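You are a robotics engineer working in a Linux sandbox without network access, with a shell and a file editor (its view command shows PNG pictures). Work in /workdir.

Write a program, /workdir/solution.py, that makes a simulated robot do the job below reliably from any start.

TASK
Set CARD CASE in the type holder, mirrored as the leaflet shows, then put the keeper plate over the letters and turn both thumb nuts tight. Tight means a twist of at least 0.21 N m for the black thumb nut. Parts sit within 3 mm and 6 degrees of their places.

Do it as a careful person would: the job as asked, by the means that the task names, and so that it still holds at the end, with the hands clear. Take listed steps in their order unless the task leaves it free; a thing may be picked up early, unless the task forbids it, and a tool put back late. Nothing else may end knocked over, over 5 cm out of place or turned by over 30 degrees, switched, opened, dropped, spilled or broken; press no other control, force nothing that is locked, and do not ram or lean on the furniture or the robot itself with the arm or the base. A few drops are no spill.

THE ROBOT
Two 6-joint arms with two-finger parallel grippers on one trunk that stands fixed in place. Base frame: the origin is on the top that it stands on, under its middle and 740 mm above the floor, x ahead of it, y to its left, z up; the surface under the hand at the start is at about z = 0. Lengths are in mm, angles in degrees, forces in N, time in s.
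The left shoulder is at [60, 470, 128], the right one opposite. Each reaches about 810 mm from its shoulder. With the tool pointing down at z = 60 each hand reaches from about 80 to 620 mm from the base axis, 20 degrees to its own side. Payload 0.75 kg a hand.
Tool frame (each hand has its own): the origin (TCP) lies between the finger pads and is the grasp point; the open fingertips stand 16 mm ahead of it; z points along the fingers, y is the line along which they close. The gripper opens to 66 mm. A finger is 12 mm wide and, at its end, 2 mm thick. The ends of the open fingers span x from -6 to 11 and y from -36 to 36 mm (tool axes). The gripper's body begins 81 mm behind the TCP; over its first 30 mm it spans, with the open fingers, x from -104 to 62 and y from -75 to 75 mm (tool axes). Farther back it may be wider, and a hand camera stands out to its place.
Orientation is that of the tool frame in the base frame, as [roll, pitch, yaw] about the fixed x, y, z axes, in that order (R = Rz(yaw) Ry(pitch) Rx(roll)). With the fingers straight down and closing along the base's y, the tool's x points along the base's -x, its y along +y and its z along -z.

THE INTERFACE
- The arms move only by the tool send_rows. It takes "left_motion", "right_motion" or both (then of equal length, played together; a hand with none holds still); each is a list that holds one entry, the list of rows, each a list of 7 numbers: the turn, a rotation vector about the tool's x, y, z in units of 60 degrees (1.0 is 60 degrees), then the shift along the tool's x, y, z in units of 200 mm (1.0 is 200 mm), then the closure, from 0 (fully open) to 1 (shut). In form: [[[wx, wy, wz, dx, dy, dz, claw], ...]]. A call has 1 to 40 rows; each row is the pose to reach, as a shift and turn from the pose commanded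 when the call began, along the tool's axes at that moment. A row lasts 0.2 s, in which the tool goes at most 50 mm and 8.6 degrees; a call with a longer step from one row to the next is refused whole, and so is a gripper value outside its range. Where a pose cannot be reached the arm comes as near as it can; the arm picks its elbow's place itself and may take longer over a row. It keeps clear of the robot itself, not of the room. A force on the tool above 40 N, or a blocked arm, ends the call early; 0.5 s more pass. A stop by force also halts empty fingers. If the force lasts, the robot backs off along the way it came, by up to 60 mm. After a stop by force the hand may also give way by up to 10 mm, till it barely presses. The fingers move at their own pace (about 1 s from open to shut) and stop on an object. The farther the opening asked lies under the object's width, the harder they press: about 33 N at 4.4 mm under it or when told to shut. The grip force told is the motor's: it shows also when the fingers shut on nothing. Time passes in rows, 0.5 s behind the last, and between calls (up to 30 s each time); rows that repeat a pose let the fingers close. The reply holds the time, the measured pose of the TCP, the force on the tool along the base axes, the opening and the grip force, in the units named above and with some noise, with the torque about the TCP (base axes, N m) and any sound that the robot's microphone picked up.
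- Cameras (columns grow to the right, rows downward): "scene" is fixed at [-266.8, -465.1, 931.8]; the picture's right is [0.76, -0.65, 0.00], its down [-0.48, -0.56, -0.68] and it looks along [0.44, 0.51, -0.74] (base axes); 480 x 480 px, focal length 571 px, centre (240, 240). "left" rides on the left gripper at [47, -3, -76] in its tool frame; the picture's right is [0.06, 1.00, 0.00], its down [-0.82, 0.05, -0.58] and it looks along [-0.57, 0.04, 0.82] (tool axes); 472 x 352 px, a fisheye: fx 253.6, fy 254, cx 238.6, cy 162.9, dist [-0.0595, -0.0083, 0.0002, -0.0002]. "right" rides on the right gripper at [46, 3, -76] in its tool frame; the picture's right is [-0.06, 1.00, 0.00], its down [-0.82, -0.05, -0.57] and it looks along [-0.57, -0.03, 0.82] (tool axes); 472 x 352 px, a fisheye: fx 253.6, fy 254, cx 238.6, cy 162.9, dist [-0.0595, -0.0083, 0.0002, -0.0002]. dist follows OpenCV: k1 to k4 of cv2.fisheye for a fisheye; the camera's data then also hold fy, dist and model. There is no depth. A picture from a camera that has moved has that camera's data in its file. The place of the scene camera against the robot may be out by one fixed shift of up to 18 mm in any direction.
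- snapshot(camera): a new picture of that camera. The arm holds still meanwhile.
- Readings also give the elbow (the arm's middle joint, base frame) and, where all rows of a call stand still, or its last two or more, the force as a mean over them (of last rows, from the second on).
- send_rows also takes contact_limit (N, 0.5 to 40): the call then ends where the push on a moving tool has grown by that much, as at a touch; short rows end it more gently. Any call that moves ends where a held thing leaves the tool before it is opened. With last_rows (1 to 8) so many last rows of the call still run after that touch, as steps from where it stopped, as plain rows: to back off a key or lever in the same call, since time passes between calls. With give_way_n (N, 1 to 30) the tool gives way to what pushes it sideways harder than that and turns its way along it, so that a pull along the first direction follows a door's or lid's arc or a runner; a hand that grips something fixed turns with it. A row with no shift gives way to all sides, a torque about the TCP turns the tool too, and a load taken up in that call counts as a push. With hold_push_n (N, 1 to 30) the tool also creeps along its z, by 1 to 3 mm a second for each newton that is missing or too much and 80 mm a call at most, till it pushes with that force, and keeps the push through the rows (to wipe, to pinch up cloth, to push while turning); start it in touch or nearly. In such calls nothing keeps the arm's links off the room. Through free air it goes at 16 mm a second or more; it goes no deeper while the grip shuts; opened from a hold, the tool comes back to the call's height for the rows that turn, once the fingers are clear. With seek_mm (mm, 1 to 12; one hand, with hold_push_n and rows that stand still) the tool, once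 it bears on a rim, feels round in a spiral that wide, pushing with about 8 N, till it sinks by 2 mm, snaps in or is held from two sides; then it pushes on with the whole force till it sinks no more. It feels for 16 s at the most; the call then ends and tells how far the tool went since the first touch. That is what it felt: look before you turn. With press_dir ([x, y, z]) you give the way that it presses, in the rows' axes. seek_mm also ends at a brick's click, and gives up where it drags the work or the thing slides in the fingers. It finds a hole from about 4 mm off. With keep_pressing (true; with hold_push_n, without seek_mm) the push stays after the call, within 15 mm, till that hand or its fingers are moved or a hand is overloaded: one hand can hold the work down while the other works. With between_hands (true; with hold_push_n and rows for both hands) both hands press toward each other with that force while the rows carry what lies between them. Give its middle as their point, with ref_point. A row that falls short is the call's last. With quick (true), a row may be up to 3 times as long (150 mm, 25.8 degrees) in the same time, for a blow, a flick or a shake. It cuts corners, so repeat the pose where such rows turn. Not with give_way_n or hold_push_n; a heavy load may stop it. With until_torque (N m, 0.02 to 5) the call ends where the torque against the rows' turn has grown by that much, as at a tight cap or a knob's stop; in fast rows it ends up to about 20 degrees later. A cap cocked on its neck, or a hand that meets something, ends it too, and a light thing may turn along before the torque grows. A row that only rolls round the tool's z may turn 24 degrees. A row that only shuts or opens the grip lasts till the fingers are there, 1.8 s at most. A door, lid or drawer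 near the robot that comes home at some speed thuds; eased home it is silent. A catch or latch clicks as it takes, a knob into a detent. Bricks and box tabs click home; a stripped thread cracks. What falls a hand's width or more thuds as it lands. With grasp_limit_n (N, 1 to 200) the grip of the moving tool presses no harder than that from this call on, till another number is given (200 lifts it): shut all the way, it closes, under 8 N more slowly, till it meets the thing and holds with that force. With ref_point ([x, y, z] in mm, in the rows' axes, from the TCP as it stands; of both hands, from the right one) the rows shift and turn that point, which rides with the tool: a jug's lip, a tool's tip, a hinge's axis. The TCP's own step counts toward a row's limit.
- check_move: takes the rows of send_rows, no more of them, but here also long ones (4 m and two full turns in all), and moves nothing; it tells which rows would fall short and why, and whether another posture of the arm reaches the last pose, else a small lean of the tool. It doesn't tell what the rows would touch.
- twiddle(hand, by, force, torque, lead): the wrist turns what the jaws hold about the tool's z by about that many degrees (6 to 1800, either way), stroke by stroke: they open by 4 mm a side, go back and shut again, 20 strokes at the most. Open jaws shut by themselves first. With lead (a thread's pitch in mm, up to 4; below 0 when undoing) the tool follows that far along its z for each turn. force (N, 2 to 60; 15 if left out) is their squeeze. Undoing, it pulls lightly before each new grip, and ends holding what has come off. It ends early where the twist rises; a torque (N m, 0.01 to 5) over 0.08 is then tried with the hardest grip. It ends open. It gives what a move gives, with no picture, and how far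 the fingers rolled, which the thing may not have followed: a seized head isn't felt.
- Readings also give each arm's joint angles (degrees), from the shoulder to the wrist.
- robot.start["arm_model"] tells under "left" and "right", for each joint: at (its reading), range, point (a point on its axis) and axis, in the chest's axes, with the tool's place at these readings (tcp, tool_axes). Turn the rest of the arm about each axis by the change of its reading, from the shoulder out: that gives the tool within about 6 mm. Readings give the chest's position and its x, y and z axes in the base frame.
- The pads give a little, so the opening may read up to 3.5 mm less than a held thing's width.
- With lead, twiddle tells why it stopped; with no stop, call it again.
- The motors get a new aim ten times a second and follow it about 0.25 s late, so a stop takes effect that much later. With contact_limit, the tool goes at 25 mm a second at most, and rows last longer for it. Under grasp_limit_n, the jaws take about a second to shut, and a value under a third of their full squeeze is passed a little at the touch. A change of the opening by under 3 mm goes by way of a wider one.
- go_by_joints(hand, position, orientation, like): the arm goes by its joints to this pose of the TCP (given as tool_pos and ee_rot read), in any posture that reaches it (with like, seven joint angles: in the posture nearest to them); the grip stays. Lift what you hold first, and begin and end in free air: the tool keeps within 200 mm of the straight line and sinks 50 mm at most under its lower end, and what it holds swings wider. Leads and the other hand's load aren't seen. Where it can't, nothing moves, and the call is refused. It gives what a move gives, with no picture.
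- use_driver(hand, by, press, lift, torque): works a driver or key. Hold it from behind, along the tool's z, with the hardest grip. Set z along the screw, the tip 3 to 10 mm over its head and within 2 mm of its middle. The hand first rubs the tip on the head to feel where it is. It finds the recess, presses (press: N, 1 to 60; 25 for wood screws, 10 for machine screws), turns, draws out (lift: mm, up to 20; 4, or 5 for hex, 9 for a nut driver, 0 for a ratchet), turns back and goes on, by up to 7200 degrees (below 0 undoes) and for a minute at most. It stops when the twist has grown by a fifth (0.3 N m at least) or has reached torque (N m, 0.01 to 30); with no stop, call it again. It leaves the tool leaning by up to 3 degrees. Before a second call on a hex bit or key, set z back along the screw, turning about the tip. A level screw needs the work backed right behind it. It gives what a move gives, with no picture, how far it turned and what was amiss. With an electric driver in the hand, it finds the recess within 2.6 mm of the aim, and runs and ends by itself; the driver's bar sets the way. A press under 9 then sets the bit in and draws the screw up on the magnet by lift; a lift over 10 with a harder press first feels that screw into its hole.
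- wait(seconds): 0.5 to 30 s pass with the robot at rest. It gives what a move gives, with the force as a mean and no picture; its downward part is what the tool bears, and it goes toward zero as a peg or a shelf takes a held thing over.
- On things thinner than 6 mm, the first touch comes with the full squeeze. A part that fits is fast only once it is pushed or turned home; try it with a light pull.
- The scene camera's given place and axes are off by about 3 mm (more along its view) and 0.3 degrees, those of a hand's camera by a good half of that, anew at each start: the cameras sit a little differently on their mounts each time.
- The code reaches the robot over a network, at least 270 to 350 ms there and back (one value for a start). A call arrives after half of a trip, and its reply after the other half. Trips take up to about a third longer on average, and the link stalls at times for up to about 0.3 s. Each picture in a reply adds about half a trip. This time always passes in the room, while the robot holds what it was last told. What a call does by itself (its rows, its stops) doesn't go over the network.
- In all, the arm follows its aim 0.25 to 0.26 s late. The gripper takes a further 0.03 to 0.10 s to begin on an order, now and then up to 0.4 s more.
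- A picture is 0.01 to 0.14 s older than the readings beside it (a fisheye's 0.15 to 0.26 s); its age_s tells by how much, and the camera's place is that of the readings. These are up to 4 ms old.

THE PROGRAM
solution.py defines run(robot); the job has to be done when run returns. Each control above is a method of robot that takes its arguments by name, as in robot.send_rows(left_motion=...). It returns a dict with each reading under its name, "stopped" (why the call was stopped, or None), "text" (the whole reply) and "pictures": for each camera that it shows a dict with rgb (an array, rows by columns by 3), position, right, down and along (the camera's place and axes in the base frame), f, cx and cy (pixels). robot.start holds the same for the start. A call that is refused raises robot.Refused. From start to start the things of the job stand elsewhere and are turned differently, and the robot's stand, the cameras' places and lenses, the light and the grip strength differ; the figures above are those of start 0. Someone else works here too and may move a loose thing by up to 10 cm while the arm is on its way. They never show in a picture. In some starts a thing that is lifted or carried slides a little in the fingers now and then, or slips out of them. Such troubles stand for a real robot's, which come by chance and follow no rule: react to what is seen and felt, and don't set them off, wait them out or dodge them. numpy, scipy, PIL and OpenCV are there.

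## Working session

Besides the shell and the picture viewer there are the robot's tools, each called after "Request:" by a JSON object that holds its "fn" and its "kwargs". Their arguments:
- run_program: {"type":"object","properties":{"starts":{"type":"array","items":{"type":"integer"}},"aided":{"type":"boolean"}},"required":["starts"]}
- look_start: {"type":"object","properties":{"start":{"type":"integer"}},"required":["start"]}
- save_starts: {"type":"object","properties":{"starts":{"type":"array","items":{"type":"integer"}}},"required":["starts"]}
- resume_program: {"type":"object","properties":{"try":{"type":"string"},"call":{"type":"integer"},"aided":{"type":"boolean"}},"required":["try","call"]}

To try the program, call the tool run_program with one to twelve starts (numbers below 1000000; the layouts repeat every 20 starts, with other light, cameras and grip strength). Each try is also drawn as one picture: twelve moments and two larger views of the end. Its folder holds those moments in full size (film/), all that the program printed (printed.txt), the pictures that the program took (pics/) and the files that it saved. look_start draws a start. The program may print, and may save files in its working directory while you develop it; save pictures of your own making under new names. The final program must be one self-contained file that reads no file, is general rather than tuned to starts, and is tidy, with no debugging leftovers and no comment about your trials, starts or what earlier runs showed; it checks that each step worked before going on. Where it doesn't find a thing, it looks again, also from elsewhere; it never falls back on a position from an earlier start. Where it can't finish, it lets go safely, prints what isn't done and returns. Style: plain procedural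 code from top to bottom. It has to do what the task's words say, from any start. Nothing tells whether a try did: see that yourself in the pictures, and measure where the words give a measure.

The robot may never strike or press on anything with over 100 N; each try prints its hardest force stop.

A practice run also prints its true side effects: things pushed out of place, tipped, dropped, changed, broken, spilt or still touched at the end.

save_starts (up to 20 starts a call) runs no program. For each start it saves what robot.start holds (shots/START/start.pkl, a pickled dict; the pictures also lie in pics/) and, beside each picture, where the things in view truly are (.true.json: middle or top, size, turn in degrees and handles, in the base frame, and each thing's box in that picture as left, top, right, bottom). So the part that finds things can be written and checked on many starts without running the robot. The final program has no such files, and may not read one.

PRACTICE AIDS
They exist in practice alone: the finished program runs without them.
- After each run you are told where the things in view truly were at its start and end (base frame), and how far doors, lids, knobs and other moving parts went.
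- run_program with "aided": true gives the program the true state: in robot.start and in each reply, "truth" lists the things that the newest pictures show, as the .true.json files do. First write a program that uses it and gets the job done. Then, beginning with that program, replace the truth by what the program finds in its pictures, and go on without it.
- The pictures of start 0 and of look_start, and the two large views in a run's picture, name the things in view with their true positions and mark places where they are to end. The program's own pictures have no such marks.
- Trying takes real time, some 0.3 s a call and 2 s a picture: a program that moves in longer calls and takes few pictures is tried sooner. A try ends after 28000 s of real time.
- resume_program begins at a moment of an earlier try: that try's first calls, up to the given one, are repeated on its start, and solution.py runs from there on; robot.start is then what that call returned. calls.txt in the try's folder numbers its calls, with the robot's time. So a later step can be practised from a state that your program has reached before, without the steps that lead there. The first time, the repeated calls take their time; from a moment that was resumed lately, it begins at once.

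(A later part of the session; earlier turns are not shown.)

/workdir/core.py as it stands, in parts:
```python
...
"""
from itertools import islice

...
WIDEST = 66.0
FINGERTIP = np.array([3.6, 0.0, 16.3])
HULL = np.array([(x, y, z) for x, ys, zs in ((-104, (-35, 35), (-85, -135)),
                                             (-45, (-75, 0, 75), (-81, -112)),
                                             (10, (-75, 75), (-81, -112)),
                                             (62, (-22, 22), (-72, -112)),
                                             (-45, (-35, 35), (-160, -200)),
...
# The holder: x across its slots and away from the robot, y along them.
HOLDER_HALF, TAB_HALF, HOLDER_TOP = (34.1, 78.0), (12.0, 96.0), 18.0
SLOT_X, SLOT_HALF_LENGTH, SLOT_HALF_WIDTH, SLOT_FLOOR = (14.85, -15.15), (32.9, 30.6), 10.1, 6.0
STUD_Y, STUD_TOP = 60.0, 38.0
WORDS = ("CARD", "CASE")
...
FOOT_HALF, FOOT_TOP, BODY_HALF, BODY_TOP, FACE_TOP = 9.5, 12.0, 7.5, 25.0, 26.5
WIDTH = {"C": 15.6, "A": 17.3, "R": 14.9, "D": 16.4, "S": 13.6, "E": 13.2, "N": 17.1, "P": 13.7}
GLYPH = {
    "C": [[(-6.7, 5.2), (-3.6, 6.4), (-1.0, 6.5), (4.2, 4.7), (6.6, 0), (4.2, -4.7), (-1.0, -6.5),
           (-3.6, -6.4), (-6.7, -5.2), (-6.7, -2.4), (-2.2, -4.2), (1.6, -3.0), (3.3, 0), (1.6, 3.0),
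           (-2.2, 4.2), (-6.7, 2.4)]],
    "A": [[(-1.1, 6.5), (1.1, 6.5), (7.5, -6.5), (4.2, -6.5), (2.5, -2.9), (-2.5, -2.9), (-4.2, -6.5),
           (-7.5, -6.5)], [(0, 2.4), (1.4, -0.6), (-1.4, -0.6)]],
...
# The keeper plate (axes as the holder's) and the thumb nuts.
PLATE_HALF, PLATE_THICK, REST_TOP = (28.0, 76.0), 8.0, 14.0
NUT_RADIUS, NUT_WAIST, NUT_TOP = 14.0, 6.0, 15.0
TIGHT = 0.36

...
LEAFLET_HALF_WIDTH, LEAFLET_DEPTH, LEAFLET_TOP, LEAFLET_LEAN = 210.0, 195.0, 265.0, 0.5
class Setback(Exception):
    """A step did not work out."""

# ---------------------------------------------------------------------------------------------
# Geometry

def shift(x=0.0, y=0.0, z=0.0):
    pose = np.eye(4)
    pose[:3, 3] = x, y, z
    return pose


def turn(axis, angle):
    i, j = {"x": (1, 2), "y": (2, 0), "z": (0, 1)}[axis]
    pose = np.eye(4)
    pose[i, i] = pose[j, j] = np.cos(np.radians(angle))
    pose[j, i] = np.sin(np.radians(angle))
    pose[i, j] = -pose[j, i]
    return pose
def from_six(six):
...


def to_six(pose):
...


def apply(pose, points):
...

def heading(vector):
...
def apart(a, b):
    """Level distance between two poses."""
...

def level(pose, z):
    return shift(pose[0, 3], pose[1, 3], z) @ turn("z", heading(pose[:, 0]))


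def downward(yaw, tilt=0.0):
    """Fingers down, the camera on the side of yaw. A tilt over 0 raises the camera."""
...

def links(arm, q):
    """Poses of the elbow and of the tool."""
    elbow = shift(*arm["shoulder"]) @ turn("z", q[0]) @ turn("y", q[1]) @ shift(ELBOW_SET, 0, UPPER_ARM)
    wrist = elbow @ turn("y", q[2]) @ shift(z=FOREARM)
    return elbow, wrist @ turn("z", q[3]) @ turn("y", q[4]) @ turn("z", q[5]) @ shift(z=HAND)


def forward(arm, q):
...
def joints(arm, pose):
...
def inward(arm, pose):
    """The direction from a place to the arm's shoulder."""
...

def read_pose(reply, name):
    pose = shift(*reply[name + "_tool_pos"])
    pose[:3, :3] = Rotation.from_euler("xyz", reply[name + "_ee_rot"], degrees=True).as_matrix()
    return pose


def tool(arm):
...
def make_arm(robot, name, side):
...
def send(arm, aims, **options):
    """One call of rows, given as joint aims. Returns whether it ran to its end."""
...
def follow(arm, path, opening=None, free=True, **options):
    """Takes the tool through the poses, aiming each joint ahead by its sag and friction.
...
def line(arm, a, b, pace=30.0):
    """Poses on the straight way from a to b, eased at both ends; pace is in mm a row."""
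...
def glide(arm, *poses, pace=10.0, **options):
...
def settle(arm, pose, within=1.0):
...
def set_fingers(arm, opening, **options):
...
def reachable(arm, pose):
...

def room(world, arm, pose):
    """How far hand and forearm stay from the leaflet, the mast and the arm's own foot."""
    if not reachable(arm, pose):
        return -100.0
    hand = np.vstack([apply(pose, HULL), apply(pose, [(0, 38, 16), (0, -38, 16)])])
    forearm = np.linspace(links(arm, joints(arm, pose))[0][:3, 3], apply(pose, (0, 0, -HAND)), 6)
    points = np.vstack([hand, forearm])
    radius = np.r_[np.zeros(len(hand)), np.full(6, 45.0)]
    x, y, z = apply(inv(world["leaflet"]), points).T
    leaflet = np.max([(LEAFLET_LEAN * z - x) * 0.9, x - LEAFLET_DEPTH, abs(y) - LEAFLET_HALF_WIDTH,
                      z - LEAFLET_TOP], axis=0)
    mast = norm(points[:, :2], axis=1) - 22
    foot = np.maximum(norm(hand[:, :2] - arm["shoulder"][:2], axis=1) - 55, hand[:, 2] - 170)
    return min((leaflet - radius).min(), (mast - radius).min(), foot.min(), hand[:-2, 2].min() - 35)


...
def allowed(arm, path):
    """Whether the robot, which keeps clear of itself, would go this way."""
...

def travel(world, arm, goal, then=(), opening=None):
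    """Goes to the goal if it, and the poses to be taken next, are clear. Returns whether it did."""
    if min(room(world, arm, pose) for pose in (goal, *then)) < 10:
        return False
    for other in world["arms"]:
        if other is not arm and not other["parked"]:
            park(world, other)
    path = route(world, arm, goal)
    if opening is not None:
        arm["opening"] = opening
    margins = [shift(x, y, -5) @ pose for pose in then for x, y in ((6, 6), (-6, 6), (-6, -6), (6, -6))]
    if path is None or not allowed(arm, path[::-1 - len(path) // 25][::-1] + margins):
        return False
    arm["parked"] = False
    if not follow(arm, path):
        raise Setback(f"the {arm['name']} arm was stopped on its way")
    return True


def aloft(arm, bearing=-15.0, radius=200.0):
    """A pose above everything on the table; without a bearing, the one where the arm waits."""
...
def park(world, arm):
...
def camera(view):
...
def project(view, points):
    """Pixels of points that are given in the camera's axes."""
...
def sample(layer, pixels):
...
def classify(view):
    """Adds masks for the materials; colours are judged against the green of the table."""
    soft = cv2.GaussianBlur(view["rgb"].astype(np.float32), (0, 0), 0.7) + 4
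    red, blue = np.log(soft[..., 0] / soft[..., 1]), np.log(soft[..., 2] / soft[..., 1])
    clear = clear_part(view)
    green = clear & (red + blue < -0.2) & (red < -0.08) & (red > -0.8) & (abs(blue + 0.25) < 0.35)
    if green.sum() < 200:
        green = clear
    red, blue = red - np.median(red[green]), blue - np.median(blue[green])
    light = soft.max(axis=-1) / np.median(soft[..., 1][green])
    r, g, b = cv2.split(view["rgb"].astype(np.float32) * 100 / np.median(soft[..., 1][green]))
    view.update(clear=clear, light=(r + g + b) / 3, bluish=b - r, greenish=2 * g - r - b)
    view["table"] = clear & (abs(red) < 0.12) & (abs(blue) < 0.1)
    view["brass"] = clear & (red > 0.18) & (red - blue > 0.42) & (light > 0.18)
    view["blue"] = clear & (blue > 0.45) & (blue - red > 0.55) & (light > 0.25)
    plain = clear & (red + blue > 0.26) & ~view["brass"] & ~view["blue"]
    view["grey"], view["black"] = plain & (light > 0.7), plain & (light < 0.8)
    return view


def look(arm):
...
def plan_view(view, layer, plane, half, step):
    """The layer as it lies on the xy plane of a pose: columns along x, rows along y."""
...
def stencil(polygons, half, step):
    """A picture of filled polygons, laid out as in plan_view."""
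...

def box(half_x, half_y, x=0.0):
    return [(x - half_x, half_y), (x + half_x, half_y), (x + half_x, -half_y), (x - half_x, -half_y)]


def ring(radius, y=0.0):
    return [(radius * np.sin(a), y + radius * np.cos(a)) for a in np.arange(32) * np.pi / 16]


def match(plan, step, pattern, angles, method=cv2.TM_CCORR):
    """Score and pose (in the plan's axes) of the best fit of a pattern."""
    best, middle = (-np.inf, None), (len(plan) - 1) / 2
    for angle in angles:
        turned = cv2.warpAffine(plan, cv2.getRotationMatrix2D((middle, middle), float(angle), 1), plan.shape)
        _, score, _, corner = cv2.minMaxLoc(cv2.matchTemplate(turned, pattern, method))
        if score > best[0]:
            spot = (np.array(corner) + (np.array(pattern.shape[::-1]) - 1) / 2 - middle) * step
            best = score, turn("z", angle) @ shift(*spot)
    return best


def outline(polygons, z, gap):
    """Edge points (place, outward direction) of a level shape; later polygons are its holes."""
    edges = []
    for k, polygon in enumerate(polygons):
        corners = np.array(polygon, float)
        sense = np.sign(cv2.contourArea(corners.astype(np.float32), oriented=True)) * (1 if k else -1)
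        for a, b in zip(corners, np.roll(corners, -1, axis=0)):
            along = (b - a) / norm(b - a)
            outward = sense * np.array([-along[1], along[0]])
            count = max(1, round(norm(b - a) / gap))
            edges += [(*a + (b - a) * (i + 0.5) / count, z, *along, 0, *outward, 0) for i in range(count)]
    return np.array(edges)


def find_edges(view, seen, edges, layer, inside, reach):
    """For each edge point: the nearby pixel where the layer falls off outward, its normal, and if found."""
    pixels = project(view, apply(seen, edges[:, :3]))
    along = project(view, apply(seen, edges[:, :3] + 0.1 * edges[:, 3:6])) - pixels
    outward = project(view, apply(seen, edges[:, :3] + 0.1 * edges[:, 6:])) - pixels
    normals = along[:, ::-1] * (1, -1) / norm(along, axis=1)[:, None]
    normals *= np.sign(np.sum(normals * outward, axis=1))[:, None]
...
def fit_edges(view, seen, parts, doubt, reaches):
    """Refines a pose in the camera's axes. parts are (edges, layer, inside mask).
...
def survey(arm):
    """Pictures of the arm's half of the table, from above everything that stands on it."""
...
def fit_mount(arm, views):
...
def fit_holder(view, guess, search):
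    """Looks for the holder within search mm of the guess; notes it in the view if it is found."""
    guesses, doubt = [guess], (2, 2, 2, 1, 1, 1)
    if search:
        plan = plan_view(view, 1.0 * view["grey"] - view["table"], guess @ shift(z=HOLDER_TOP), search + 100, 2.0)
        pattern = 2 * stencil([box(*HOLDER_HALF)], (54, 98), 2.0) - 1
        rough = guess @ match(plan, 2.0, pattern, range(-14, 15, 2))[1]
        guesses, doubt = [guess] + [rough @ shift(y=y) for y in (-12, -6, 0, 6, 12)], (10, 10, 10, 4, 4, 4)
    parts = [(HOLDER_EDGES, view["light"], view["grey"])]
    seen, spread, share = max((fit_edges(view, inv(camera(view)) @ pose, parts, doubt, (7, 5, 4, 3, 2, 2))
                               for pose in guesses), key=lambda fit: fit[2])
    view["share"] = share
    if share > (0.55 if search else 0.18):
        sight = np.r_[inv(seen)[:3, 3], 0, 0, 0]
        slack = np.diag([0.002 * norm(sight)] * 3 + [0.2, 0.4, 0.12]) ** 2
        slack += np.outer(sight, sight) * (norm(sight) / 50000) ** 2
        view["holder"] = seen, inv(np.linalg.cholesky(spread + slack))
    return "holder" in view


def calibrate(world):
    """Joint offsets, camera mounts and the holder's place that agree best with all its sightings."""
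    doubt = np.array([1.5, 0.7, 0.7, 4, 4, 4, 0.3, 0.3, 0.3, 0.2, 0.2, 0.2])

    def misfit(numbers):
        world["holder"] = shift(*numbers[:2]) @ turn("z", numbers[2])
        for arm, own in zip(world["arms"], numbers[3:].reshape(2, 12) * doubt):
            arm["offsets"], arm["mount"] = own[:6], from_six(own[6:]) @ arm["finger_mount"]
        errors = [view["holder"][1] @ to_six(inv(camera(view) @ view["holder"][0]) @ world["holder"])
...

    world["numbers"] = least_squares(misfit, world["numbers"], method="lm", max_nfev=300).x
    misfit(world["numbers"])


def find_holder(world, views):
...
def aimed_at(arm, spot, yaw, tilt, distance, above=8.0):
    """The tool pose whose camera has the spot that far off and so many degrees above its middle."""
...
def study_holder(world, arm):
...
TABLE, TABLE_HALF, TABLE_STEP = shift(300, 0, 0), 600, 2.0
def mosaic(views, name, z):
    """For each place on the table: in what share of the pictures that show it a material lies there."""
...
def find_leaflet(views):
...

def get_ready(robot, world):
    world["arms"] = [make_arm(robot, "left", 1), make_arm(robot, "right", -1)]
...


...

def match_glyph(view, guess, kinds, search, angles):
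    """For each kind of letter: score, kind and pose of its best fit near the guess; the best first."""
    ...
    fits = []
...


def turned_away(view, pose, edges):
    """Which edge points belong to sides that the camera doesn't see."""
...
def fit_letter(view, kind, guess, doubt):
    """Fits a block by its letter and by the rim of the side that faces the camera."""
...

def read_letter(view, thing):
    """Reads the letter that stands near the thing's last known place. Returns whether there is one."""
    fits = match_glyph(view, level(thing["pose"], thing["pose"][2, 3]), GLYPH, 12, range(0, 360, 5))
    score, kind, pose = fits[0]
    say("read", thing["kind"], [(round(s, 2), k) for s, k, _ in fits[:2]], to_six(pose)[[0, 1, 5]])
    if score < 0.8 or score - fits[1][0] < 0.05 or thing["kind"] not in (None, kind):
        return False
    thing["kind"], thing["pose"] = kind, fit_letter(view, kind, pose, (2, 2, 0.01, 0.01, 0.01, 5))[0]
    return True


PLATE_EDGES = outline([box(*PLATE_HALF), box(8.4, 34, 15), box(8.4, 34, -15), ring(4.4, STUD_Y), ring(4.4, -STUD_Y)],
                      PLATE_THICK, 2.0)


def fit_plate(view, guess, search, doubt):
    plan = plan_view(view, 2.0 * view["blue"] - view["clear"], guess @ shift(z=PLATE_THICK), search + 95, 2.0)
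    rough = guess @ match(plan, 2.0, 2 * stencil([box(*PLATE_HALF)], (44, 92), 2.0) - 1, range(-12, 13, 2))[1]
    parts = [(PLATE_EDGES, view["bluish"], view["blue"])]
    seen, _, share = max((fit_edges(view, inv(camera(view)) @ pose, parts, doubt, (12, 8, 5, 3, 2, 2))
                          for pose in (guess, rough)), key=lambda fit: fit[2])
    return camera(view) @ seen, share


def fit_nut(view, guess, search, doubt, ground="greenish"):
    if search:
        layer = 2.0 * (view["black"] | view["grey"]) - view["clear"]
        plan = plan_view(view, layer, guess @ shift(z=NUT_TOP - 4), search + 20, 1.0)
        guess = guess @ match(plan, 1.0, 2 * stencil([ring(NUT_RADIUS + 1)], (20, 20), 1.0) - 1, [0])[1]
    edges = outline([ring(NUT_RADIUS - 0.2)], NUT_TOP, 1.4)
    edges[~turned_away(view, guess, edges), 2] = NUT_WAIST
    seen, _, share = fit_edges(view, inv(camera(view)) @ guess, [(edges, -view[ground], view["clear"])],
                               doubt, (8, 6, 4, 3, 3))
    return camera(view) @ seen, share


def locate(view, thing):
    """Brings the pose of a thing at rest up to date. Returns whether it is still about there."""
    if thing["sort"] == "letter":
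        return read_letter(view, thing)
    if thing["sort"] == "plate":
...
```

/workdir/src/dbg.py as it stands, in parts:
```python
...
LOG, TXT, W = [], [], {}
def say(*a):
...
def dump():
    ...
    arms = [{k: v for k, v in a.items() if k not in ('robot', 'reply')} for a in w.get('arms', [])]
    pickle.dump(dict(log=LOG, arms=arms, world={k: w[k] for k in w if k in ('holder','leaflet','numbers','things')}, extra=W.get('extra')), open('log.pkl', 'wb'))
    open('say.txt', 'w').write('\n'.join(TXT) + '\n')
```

View /workdir/v/a.png

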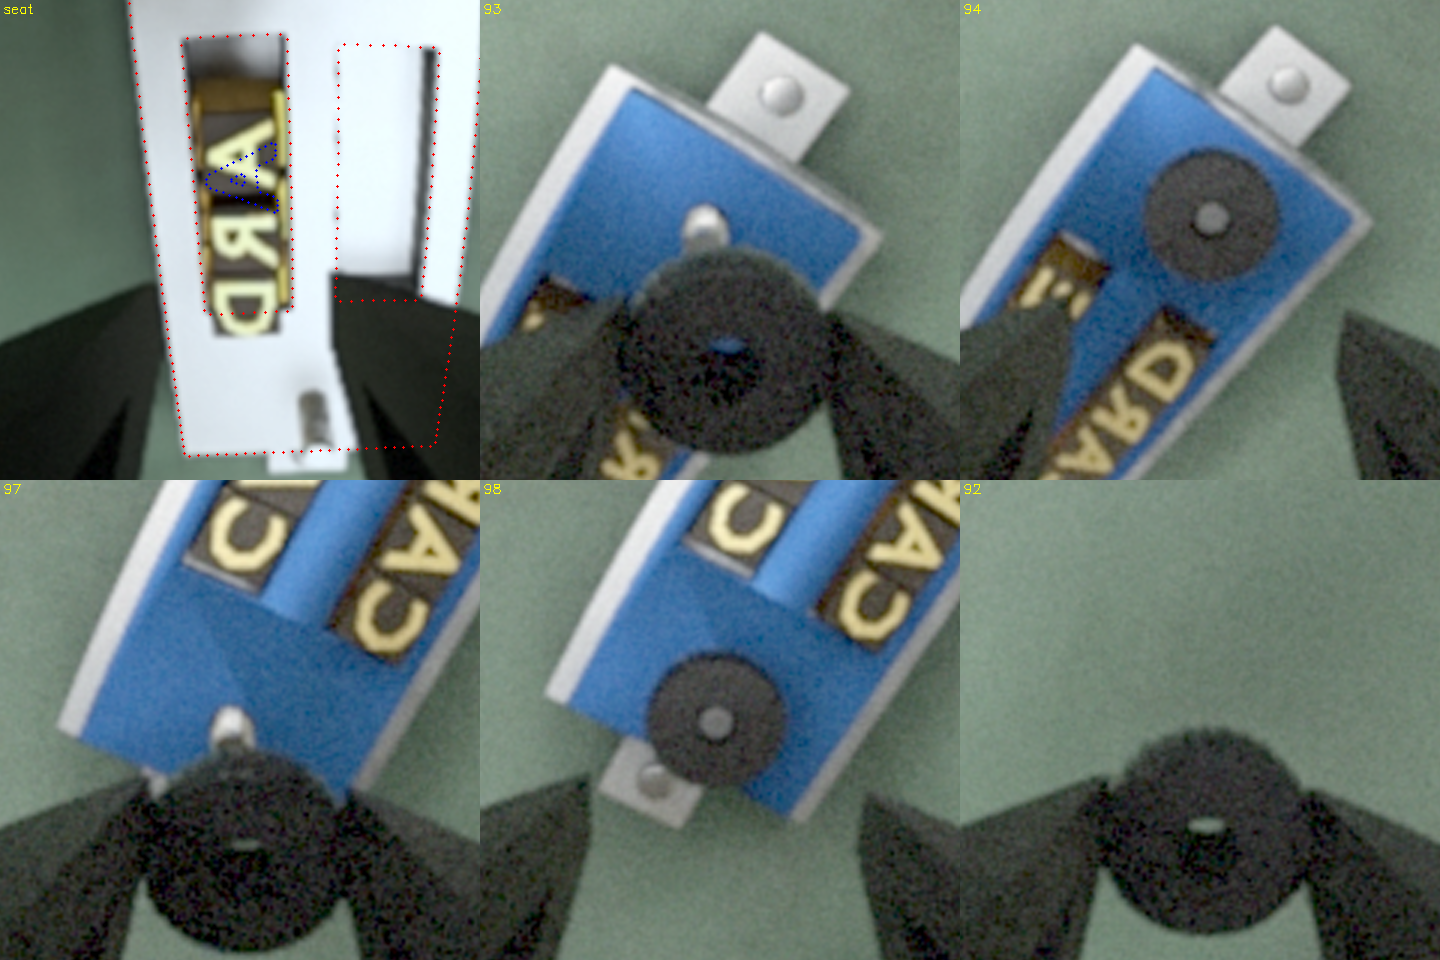

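```bash
cd /workdir && cp -r src src_v1 && python3 - <<'EOF'
import re
def sub(f, a, b, n=1):
    s=open(f).read(); assert s.count(a)>=1,(f,a); open(f,'w').write(s.replace(a,b))
f='src/a_head.py'
sub(f,'''HULL = np.array([(x, y, z) for x, ys, zs in ((-104, (-35, 35), (-85, -135)),''','''FINGER = np.linspace([(-1.3, 0, 16.3), (-1.3, 2, 16.3), (8.6, 0, 16.3), (8.6, 2, 16.3)],
                     [(-15, 4, -22), (-15, 19.6, -22), (12, 4, -22), (17.5, 19.6, -22)], 7).reshape(-1, 3)
HULL = np.array([(x, y, z) for x, ys, zs in ((-104, (-35, -12, 12, 35), (-85, -110, -135)),
                                             (-80, (-35, -12, 12, 35), (-85,)),''')
sub(f,"(62, (-22, 22), (-72, -112)),","(62, (-22, 0, 22), (-72, -92, -112)),")
sub(f,'''HOLDER_HALF, TAB_HALF, HOLDER_TOP = (34.1, 78.0), (12.0, 96.0), 18.0''','''HOLDER_HALF, HOLDER_TOP, TAB_HALF, TAB_TOP = (34.1, 78.0), 18.0, (12.0, 100.0), 8.0''')
sub(f,'''PLATE_HALF, PLATE_THICK, REST_TOP = (28.0, 76.0), 8.0, 14.0
NUT_RADIUS, NUT_WAIST, NUT_TOP = 14.0, 6.0, 15.0
TIGHT = 0.36''','''PLATE_HALF, PLATE_THICK, REST_HALF, REST_TOP = (28.0, 76.0), 8.0, (20.0, 47.0), 14.0
NUT_RADIUS, COLLAR_RADIUS, NUT_WAIST, NUT_TOP, PITCH = 13.8, 8.0, 6.0, 15.0, 1.25
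TIGHT, WRIST_FRICTION = 0.21, 0.12  # N m''')
sub(f,'''def level(pose, z):''','''def lean(pose):
    """How far a thing is from upright."""
    return np.degrees(np.arccos(np.clip(pose[2, 2], -1, 1)))


def above(pose, height):
    return shift(z=height) @ pose


def level(pose, z):''')
sub(f,'''def links(arm, q):''','''def box(half_x, half_y, x=0.0):
    return [(x - half_x, half_y), (x + half_x, half_y), (x + half_x, -half_y), (x - half_x, -half_y)]


def ring(radius, y=0.0):
    return [(radius * np.sin(a), y + radius * np.cos(a)) for a in np.arange(32) * np.pi / 16]


def make_thing(sort, pose, kind=None, width=15.4):
    """A thing with its convex parts. "sure" tells that it is known to lie at its pose."""
    half = WIDTH.get(kind, width) / 2
    prisms = {
        "letter": [(box(half, FOOT_HALF), 0, FOOT_TOP), (box(half, BODY_HALF), FOOT_TOP, BODY_TOP),
                   (box(half - 2.5, BODY_HALF - 2), BODY_TOP, FACE_TOP)],
        "nut": [(ring(COLLAR_RADIUS), 0, NUT_WAIST), (ring(NUT_RADIUS), NUT_WAIST, NUT_TOP)],
        "plate": [(box(*PLATE_HALF), 0, PLATE_THICK)],
        "rest": [(box(*REST_HALF), 0, REST_TOP)],
        "holder": [(box(*HOLDER_HALF), 0, HOLDER_TOP), (box(*TAB_HALF), 0, TAB_TOP),
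                   (ring(4, STUD_Y), 0, STUD_TOP), (ring(4, -STUD_Y), 0, STUD_TOP)]}[sort]
    parts = [np.array([(x, y, z) for x, y in polygon for z in heights]) for polygon, *heights in prisms]
    return {"sort": sort, "kind": kind, "pose": pose, "width": 2 * half, "parts": parts,
            "middle": prisms[-1][2] / 2, "sure": False}


def gap(things, points):
    """How far each of the points is from the nearest of the things."""
    gaps = []
    for thing in things:
        local = apply(inv(thing["pose"]), points)
        gaps += [norm(local - np.clip(local, part.min(axis=0), part.max(axis=0)), axis=-1)
                 for part in thing["parts"]]
    return np.min(gaps, axis=0)


def standing(world, but=None):
    """All that stands on the table and in the holder."""
    skipped = [but] + [arm["load"]["thing"] for arm in world["arms"] if arm["load"]]
    things = world["fixed"] + world["loose"] + [seat for seat in world["seats"] if seat["sure"]]
    return [thing for thing in things if not any(thing is other for other in skipped)]


def links(arm, q):''')
sub(f,'''def read_pose(reply, name):''','''def by_nearness(world, pose):
    return sorted(world["arms"], key=lambda arm: norm(arm["shoulder"] - pose[:3, 3]))


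def read_pose(reply, name):''')
f='src/c_see.py'
s=open(f).read()
s=s[:s.index('def box(')]+s[s.index('def match('):]
s=s.replace('''    view.update(clear=clear, light=(r + g + b) / 3, bluish=b - r, greenish=2 * g - r - b)''','''    view.update(clear=clear, light=(r + g + b) / 3, bluish=b - r, vivid=np.maximum(2 * g - r - b, b - r))''')
s=s.replace('''def outline(polygons''','''def silhouette(view, seen, parts):
    """Mask of the convex parts, given their pose in the camera's axes."""
    mask = np.zeros(view["rgb"].shape[:2], np.uint8)
    for part in parts:
        corners = np.round(16 * project(view, apply(seen, part))).astype(np.int32)
        cv2.fillConvexPoly(mask, cv2.convexHull(corners), 1, shift=4)
    return mask


def without(view, things):
    """The view with the given things blanked out."""
    back = inv(camera(view))
    known = sum(silhouette(view, back @ thing["pose"], thing["parts"]) for thing in things
                if thing["sort"] not in ("holder", "plate") and (back @ thing["pose"])[2, 3] > 0)
    rest = cv2.dilate(np.uint8(known + 0 * view["clear"]), np.ones((3, 3), np.uint8)) == 0
    return {**view, **{name: view[name] & rest for name in ("clear", "table", "brass", "grey", "black")}}


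def outline(polygons''')
s=s.replace('''def outline(polygons, z, gap):''','''def outline(polygons, z, spacing):''').replace("norm(b - a) / gap","norm(b - a) / spacing")
open(f,'w').write(s)
f='src/b_move.py'
sub(f,'''    """How far hand and forearm stay from the leaflet, the mast and the arm's own foot."""
    if not reachable(arm, pose):
        return -100.0
    hand = np.vstack([apply(pose, HULL), apply(pose, [(0, 38, 16), (0, -38, 16)])])
''','''    """How far hand and forearm stay from the leaflet, the mast and the arm's own foot.

    Far below 0 where the pose is out of reach or the hand's body comes near what is on the table.
    """
    hull = apply(pose, HULL)
    if not reachable(arm, pose) or not off_table(pose):
        return -100.0
    if hull[:, 2].min() < 65 and gap(standing(world), hull).min() < 14:
        return -100.0
    hand = np.vstack([hull, apply(pose, [(0, 38, 16), (0, -38, 16)])])
''')
sub(f,", foot.min(), hand[:-2, 2].min() - 35)",", foot.min())")
sub(f,'''def room(world''','''def off_table(pose):
    return apply(pose, HULL)[:, 2].min() > 15


def room(world''')
sub(f,'''def travel(world''','''def around(pose, by):
    return [shift(x, y, -by) @ pose for x, y in box(by, by)]


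def travel(world''')
sub(f,'''    margins = [shift(x, y, -5) @ pose for pose in then for x, y in ((6, 6), (-6, 6), (-6, -6), (6, -6))]''','''    margins = [near for pose in then for near in around(pose, 5)]''')
f='src/d_cal.py'
sub(f,'''    view["share"] = share
''','''    view["share"] = share  # dbg
''')
s=open(f).read()
s=s[:s.index('def get_ready')]+'''def get_ready(world):
    """Calibrates both arms and finds holder and leaflet. Returns the pictures of the table."""
    right = world["arms"][1]
    glide(right, aloft(right, 45, 200), aloft(right), pace=30)
    views = []
    for arm in world["arms"]:
        views += survey(arm)
        fit_mount(arm, views)
    find_holder(world, [classify(view) for view in views])
    for arm in world["arms"]:
        world["leaflet"] = find_leaflet(views)
        study_holder(world, arm)
    world["leaflet"] = find_leaflet(views)
    return views


'''
s=s.replace('''    misfit(world["numbers"])
''','''    misfit(world["numbers"])
    world["fixed"] = [make_thing("holder", world["holder"])]
''')
open(f,'w').write(s)

f='src/e_things.py'
s=open(f).read()
mid=s[s.index('def match_glyph'):s.index('def read_letter')]
open(f,'w').write('''# ---------------------------------------------------------------------------------------------
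# Finding the things

def peer(world, spot, distance, tilts):
    """Yields pictures of a spot from one side after another, the best placed first."""
    for arm in by_nearness(world, shift(*spot)):
        for swing in (0, 90, -90, 45, -45, 135, -135):
            for tilt in tilts:
                pose = aimed_at(arm, spot, inward(arm, shift(*spot)) + swing, tilt, distance)
                if travel(world, arm, above(pose, max(0.0, 82 - pose[2, 3])), opening=WIDEST):
                    yield look(arm)
                    break


'''+mid+'''def read_letter(view, thing):
    """Reads the letter that stands near the thing's last known place. Returns whether there is one."""
    fits = match_glyph(view, level(thing["pose"], 0), GLYPH, 12, range(0, 360, 5))
    score, kind, pose = fits[0]
    say("read", thing["kind"], [(round(s, 2), k) for s, k, _ in fits[:2]], to_six(pose)[[0, 1, 5]])
    if score < 0.84 or score - fits[1][0] < 0.08 or thing["kind"] not in (None, kind):
        return False
    thing.update(make_thing("letter", fit_letter(view, kind, pose, (2, 2, 0.01, 0.01, 0.01, 5))[0], kind))
    return True


PLATE_EDGES = outline([box(*PLATE_HALF), box(8.4, 34, 15), box(8.4, 34, -15), ring(4.4, STUD_Y),
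                       ring(4.4, -STUD_Y)], PLATE_THICK, 2.0)


def fit_plate(view, guess, search, doubt):
    layer = 2.0 * view["blue"] - view["clear"]
    plan = plan_view(view, layer, guess @ shift(z=PLATE_THICK), search + 95, 2.0)
    rough = guess @ match(plan, 2.0, 2 * stencil([box(*PLATE_HALF)], (44, 92), 2.0) - 1, range(-12, 13, 2))[1]
    parts = [(PLATE_EDGES, view["bluish"], view["blue"])]
    seen, _, share = max((fit_edges(view, inv(camera(view)) @ pose, parts, doubt, (12, 8, 5, 3, 2, 2))
                          for pose in (guess, rough)), key=lambda fit: fit[2])
    return camera(view) @ seen, share


def fit_nut(view, guess, search, doubt):
    if search:
        layer = 2.0 * (view["black"] | view["grey"]) - view["clear"]
        plan = plan_view(view, layer, guess @ shift(z=NUT_TOP - 4), search + 20, 1.0)
        guess = guess @ match(plan, 1.0, 2 * stencil([ring(NUT_RADIUS + 1)], (20, 20), 1.0) - 1, [0])[1]
    edges = outline([ring(NUT_RADIUS - 0.15)], NUT_TOP, 1.4)
    edges[~turned_away(view, guess, edges), 2] = NUT_WAIST
    seen, _, share = fit_edges(view, inv(camera(view)) @ guess, [(edges, -view["vivid"], view["clear"])],
                               doubt, (8, 6, 4, 3, 3))
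    return camera(view) @ seen, share


def evidence(view, sort):
    """For each pixel: 1 where it speaks for a letter block or for a nut, -1 where against."""
    if sort == "letter":
        return np.float32(view["brass"]) - (view["table"] | view["blue"] | view["grey"])
    return np.float32(view["black"]) - (view["table"] | view["blue"])


def fit_shape(views, thing):
    """Finds from its silhouettes how a letter block or a nut lies, whichever side is up.

    Returns whether there is such a thing.
    """
    sort, down = thing["sort"], shift(z=-thing["middle"])
    sights = [(view, inv(camera(view)), evidence(view, sort)) for view in views]

    def score(centre, shape):
        total = 0.0
        for view, back, layer in sights:
            mask = silhouette(view, back @ centre @ down, shape["parts"])
            x, y, width, height = cv2.boundingRect(mask)
            total += np.sum(mask[y:y + height, x:x + width] * layer[y:y + height, x:x + width])
        return total

    def climb(centre, shape, sizes):
        best = score(centre, shape)
        for size in sizes:
            for nudge in np.vstack([np.eye(6), -np.eye(6)]) * size * (1, 1, 1, 5, 5, 5):
                trial = score(centre @ from_six(nudge), shape)
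                if trial > best:
                    best, centre = trial, centre @ from_six(nudge)
        return best, centre, shape

    grid = np.mgrid[-20:21:2, -20:21:2, 6:51:2].reshape(3, 1, -1).T + np.r_[thing["pose"][:2, 3], 0]
    votes = sum(sample(cv2.GaussianBlur(layer, (0, 0), 9), project(view, apply(back, grid)))
                for view, back, layer in sights)
    middle = shift(*grid[votes.argmax(), 0])
    fits = [climb(middle @ turn("z", yaw) @ turn(axis, tilt), thing, (2, 1.5))
            for axis, tilt in (("x", 0), ("x", 180), ("x", 90), ("y", 90), ("y", 45), ("x", 135))
            for yaw in range(0, 360, 30)]
    fits = [climb(centre, make_thing(sort, None, width=width), (2, 1.5, 1, 1, 0.6, 0.6, 0.3, 0.3))
            for _, centre, _ in sorted(fits, key=lambda fit: -fit[0])[:8] for width in (13.4, 15.4, 17.2)]
    best, centre, shape = max(fits, key=lambda fit: fit[0])
    masks = [silhouette(view, back @ centre @ down, shape["parts"]) for view, back, _ in sights]
    spill = [np.mean(layer[abs(ndimage.distance_transform_edt(mask == 0) - 5) < 2.5] > 0)
             for mask, (_, _, layer) in zip(masks, sights)]
    thing.update(shape, pose=centre @ down)
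    say("shape", sort, centre[:3, 3], "lean", lean(centre), centre[:3, 2], shape["width"], best / np.sum(masks), np.array(spill), [(round(f[0] / best, 3), round(lean(f[1]))) for f in sorted(fits, key=lambda fit: -fit[0]) if f[1][:3, 2] @ centre[:3, 2] < 0.8][:1])
    if lean(centre) < 15 and thing["pose"][2, 3] < 3:
        thing["pose"] = level(centre, 0)
    return best > 0.35 * np.sum(masks) and np.median(spill) < 0.3


def locate(view, thing):
    """Brings the pose of a thing at rest up to date. Returns whether it is still about there."""
    if thing["sort"] == "plate":
        pose, share = max((fit_plate(view, above(thing["pose"], z), 25, (4, 4, 6, 4, 4, 3))
                           for z in (0, -14, 14)), key=lambda fit: fit[1])
    elif not on_its_foot(thing):
        mask = silhouette(view, inv(camera(view)) @ thing["pose"], thing["parts"])
        return np.sum(mask * evidence(view, thing["sort"])) > 0.2 * np.sum(mask * view["clear"])
    elif thing["sort"] == "letter":
        return read_letter(view, thing)
    else:
        pose, share = fit_nut(view, thing["pose"], 15, (3, 3, 0.01, 0.01, 0.01, 0.01))
    say("locate", thing["sort"], share, to_six(inv(thing["pose"]) @ pose))
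    if share > 0.35:
        thing["pose"] = level(pose, pose[2, 3]) if lean(pose) < 2.5 else pose
    return share > 0.35


def on_its_foot(thing):
    """Whether the thing stands upright on the table itself."""
    return lean(thing["pose"]) < 1 and abs(thing["pose"][2, 3]) < 1


def in_hand(view, thing, held):
    """The pose in the tool's axes of the thing between the fingers, or None if it isn't seen there."""
    hand = camera(view) @ inv(view["arm"]["mount"])
    slides = np.where(abs(held[1, :3]) > 0.7, 0.0, 1.0)
    if thing["sort"] == "letter":
        score, _, guess = match_glyph(view, hand @ held, thing["kind"], 8, [0])[0]
        pose, share = fit_letter(view, thing["kind"], guess, np.r_[0.5 + 2 * slides, 6 - 5.8 * slides])
        good = score > 0.5 and share > 0.45
    elif thing["sort"] == "plate":
        pose, share = fit_plate(view, hand @ held, 15, np.r_[1 + 3 * slides, 5 - 4 * slides])
        good = share > 0.2
    else:
        guess = shift(*(hand @ held)[:3, 3]) @ turn("z", heading(hand[:, 1]))
        pose, share = fit_nut(view, guess, 0, (0.3, 2.3, 2.3, 0.01, 0.01, 0.01))
        good = share > 0.2
    say("in hand", thing["sort"], share, (inv(hand) @ pose - held)[:3, 3], lean(pose), (inv(hand) @ pose)[:3, 3], view["width"])
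    return inv(hand) @ pose if good else None


def examine(world, thing):
    """Finds out from close by what the thing is and how it lies. Returns whether it is there."""
    spot, others = apply(thing["pose"], (0, 0, thing["middle"])), standing(world, thing)
    if thing["sort"] == "plate":
        there = any(locate(view, thing) for view in islice(peer(world, spot, 220, (20, 0, -20)), 3))
    else:
        there = (thing["sort"] == "letter" and gap(others, np.r_[spot[:2], 15]) > 4 and any(
            read_letter(view, thing) for view in islice(peer(world, spot, 165, (20, 0, -20)), 2)))
        if not there:
            views = [without(view, others) for view in islice(peer(world, spot, 175, (-10, 5, 20, -25)), 3)]
            there = len(views) > 1 and fit_shape(views, thing)
    thing["sure"] = there
    return there


def likeness(views, sort, z):
    """For each place on the table: how much it looks like a letter block or a nut at that height."""
    layer = mosaic(views, "brass", z) if sort == "letter" else mosaic(views, "black", z)
    if sort == "nut" and z < HOLDER_TOP:
        layer += mosaic(views, "grey", z)
    rim = stencil([ring(28), ring(21)], (32, 32), TABLE_STEP)
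    return cv2.GaussianBlur(layer, (0, 0), 5.5 / TABLE_STEP) - cv2.filter2D(layer, -1, rim / rim.sum())


def unknown_things(world, views):
    """Rough places of what looks like a letter block or a nut and isn't accounted for."""
    found, known = [], standing(world)
    views = [without(view, known) for view in views]
    flat = [thing for thing in known if thing["sort"] in ("holder", "plate")]
    for sort, z in (("letter", 12), ("nut", 9), ("letter", 30), ("nut", 34)):
        scores = likeness(views, sort, z)
        peaks = np.argwhere((scores == ndimage.maximum_filter(scores, 11)) & (scores > 0.45))
        for row, column in sorted(peaks.tolist(), key=lambda at: -scores[at[0], at[1]]):
            pose = TABLE @ shift(column * TABLE_STEP - TABLE_HALF, row * TABLE_STEP - TABLE_HALF)
            (x, y), (behind, aside, _) = pose[:2, 3], apply(inv(world["leaflet"]), pose[:3, 3])
            if (-30 < x < 640 and abs(y) < 570 and np.hypot(x, y) > 55
                    and (behind < 0 or abs(aside) > LEAFLET_HALF_WIDTH + 15)
                    and (gap(flat, (x, y, 15)) < 8) == (z > HOLDER_TOP)
                    and all(norm(arm["shoulder"][:2] - (x, y)) > 108 for arm in world["arms"])
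                    and all(apart(pose, other["pose"]) > 16 for other in found)):
                found.append(make_thing(sort, pose))
                found[-1]["pose"] = above(pose, z - found[-1]["middle"])
    return found


def still_there(views, thing):
    """Whether the pictures of the table show the thing where it was last seen."""
    shares = []
    for view in views:
        mask = silhouette(view, inv(camera(view)) @ thing["pose"], thing["parts"]) & view["clear"]
        if mask.sum() > 80:
            shares.append(view["table"][mask > 0].mean())
    return bool(shares) and np.median(shares) < 0.25


def take_stock(world, views):
    """Brings the list of loose things up to date; what is new or has moved is examined."""
    world["loose"] = [thing for thing in world["loose"] if thing["sure"] and still_there(views, thing)]
    if not any(thing["sort"] == "plate" for thing in standing(world)):
        plan, pattern = mosaic(views, "blue", REST_TOP), stencil([box(*PLATE_HALF)], (44, 92), TABLE_STEP)
        pose = TABLE @ match(plan, TABLE_STEP, 2 * pattern - 1, range(-90, 90, 4))[1]
        plate = make_thing("plate", above(pose, REST_TOP))
        if examine(world, plate):
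            world["loose"].append(plate)
            if len(world["fixed"]) == 1:
                world["fixed"].append(make_thing("rest", level(plate["pose"], 0)))
    for thing in sorted(unknown_things(world, views), key=lambda thing: thing["pose"][1, 3]):
        if examine(world, thing) and gap(world["fixed"] + world["loose"], thing["pose"][:3, 3] + thing[
                "middle"] * thing["pose"][:3, 2]) > 0:
            world["loose"].append(thing)
    say([(t["kind"] or t["sort"], *t["pose"][:3, 3].round().astype(int).tolist(), round(lean(t["pose"]))) for t in world["loose"]])


''')
EOF
cat > src/f_handle.py <<'EOF'
# ---------------------------------------------------------------------------------------------
# Handling

HOVER = 58.0


def grip_at(z, yaw, tilt, width, back=0.0):
    """A grip: the tool's pose in the thing's axes, with the fingertips at height z, and the width held."""
    pose = turn("z", yaw) @ shift(back, 0, z) @ downward(0, tilt) @ shift(*-FINGERTIP)
    return {"pose": pose, "width": width}


def setting_grips(thing, arm):
    """Across the body, the camera on the arm's side of the row, no finger over the neighbour."""
    back = max(0.0, 7.5 - thing["width"] / 2)
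    return [grip_at(16.0, 90 + 90 * arm["side"], tilt, 2 * BODY_HALF, back) for tilt in (-10, -4)]


def nut_grips(thing, arm, tilts=(0,)):
    facing = inward(arm, thing["pose"]) - heading(thing["pose"][:, 0])
    return [grip_at(NUT_WAIST, facing + swing, tilt, 2 * NUT_RADIUS, 0.0 if tilt else FINGERTIP[0])
            for tilt in tilts for swing in (0, 45, -45, 90, -90, 135, -135)]


def plate_grips(backs):
    return [grip_at(2.5, yaw, tilt, 2 * PLATE_HALF[0], back)
            for back in backs for tilt in (-10, -20, 0, 10, -30, 20) for yaw in (90, -90)]


def fallen_grips(thing, tilts):
    """Grips about the middle of a letter block or a nut that lies anyhow."""
    pose, grips = thing["pose"], []
    if thing["sort"] == "letter":
        height, across = (21.0, BODY_HALF) if lean(pose) < 40 else (10.0, FOOT_HALF)
        axes = [(pose[:3, 1], 2 * across), (pose[:3, 0], thing["width"])]
    else:
        height, swings = 10.0, (90,) if 20 < lean(pose) < 160 else (90, 0, 45, 135)
        axes = [(turn("z", heading(pose[:, 2]) + swing)[:3, 0], 2 * NUT_RADIUS) for swing in swings]
    for tilt in tilts:
        for closing, width in ((way * axis, width) for axis, width in axes for way in (1, -1)):
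            if abs(closing[2]) < 0.72:
                hand = shift(*apply(pose, (0, 0, height))) @ turn("z", heading(closing) + 90)
                hand = hand @ turn("x", -np.degrees(np.arcsin(closing[2]))) @ downward(0, tilt)
                hand = hand @ shift(*(0, 0, 3.5) - FINGERTIP)
                hand = above(hand, max(0.0, lowest(thing, pose) + 1.8 - apply(hand, FINGER[:4])[:, 2].min()))
                grips.append({"pose": inv(pose) @ hand, "width": width})
    return grips


def carrying_grips(thing, arm):
    if thing["sort"] == "plate":
        return plate_grips((0, 30, -30, 50, -50))
    if not on_its_foot(thing):
        return fallen_grips(thing, (0, -15, 15, -30))
    if thing["sort"] == "nut":
        return nut_grips(thing, arm, (0, -15, 12, -28))
    spans = (2 * BODY_HALF, thing["width"])
    return [grip_at(16.0 + abs(tilt) / 20, 90 * k, tilt, spans[k % 2])
            for tilt in (0, -12, 12, -25, 22, -38) for k in (0, 2, 1, 3)]


def lowest(thing, pose):
    return apply(pose, np.vstack(thing["parts"]))[:, 2].min()


def grounded(thing, pose):
    """The pose, shifted so that the thing touches the table under the origin."""
    pose = shift(*-apply(pose, (0, 0, thing["middle"]))) @ pose
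    return above(pose, -lowest(thing, pose))


def opening_for(world, thing, grip):
    """How wide the fingers can open round the thing without meeting another; None if there's no room."""
    for opening in (min(WIDEST, grip["width"] + 12), grip["width"] + 6):
        finger = FINGER + (0, opening / 2, 0)
        points = apply(thing["pose"] @ grip["pose"], np.vstack([finger, finger * (1, -1, 1)]))
        if gap(standing(world, thing), points).min() > 1.5:
            return opening
    return None


def check_load(arm, view=None):
    """Measures how the thing lies in the fingers now, and returns that."""
    load = arm["load"]
    held = in_hand(view or look(arm), load["thing"], load["held"]) if load["upright"] else load["held"]
    if held is None or arm["width"] < 8:
        raise Setback(f"the {load['thing']['sort']} is not in the fingers as it should be")
    load["held"] = held
    return held


def pick(world, arm, thing, grips):
    """Lifts the thing with the first grip that the arm can take. Returns whether there was one."""
    for grip in grips:
        goal, opening = thing["pose"] @ grip["pose"], opening_for(world, thing, grip)
        if opening and travel(world, arm, above(goal, HOVER), [goal], opening):
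            thing["sure"] = locate(look(arm), thing)
            if not thing["sure"]:
                raise Setback(f"the {thing['sort']} is not where it was")
            goal = thing["pose"] @ grip["pose"]
            if allowed(arm, around(goal, 3)):
                break
    else:
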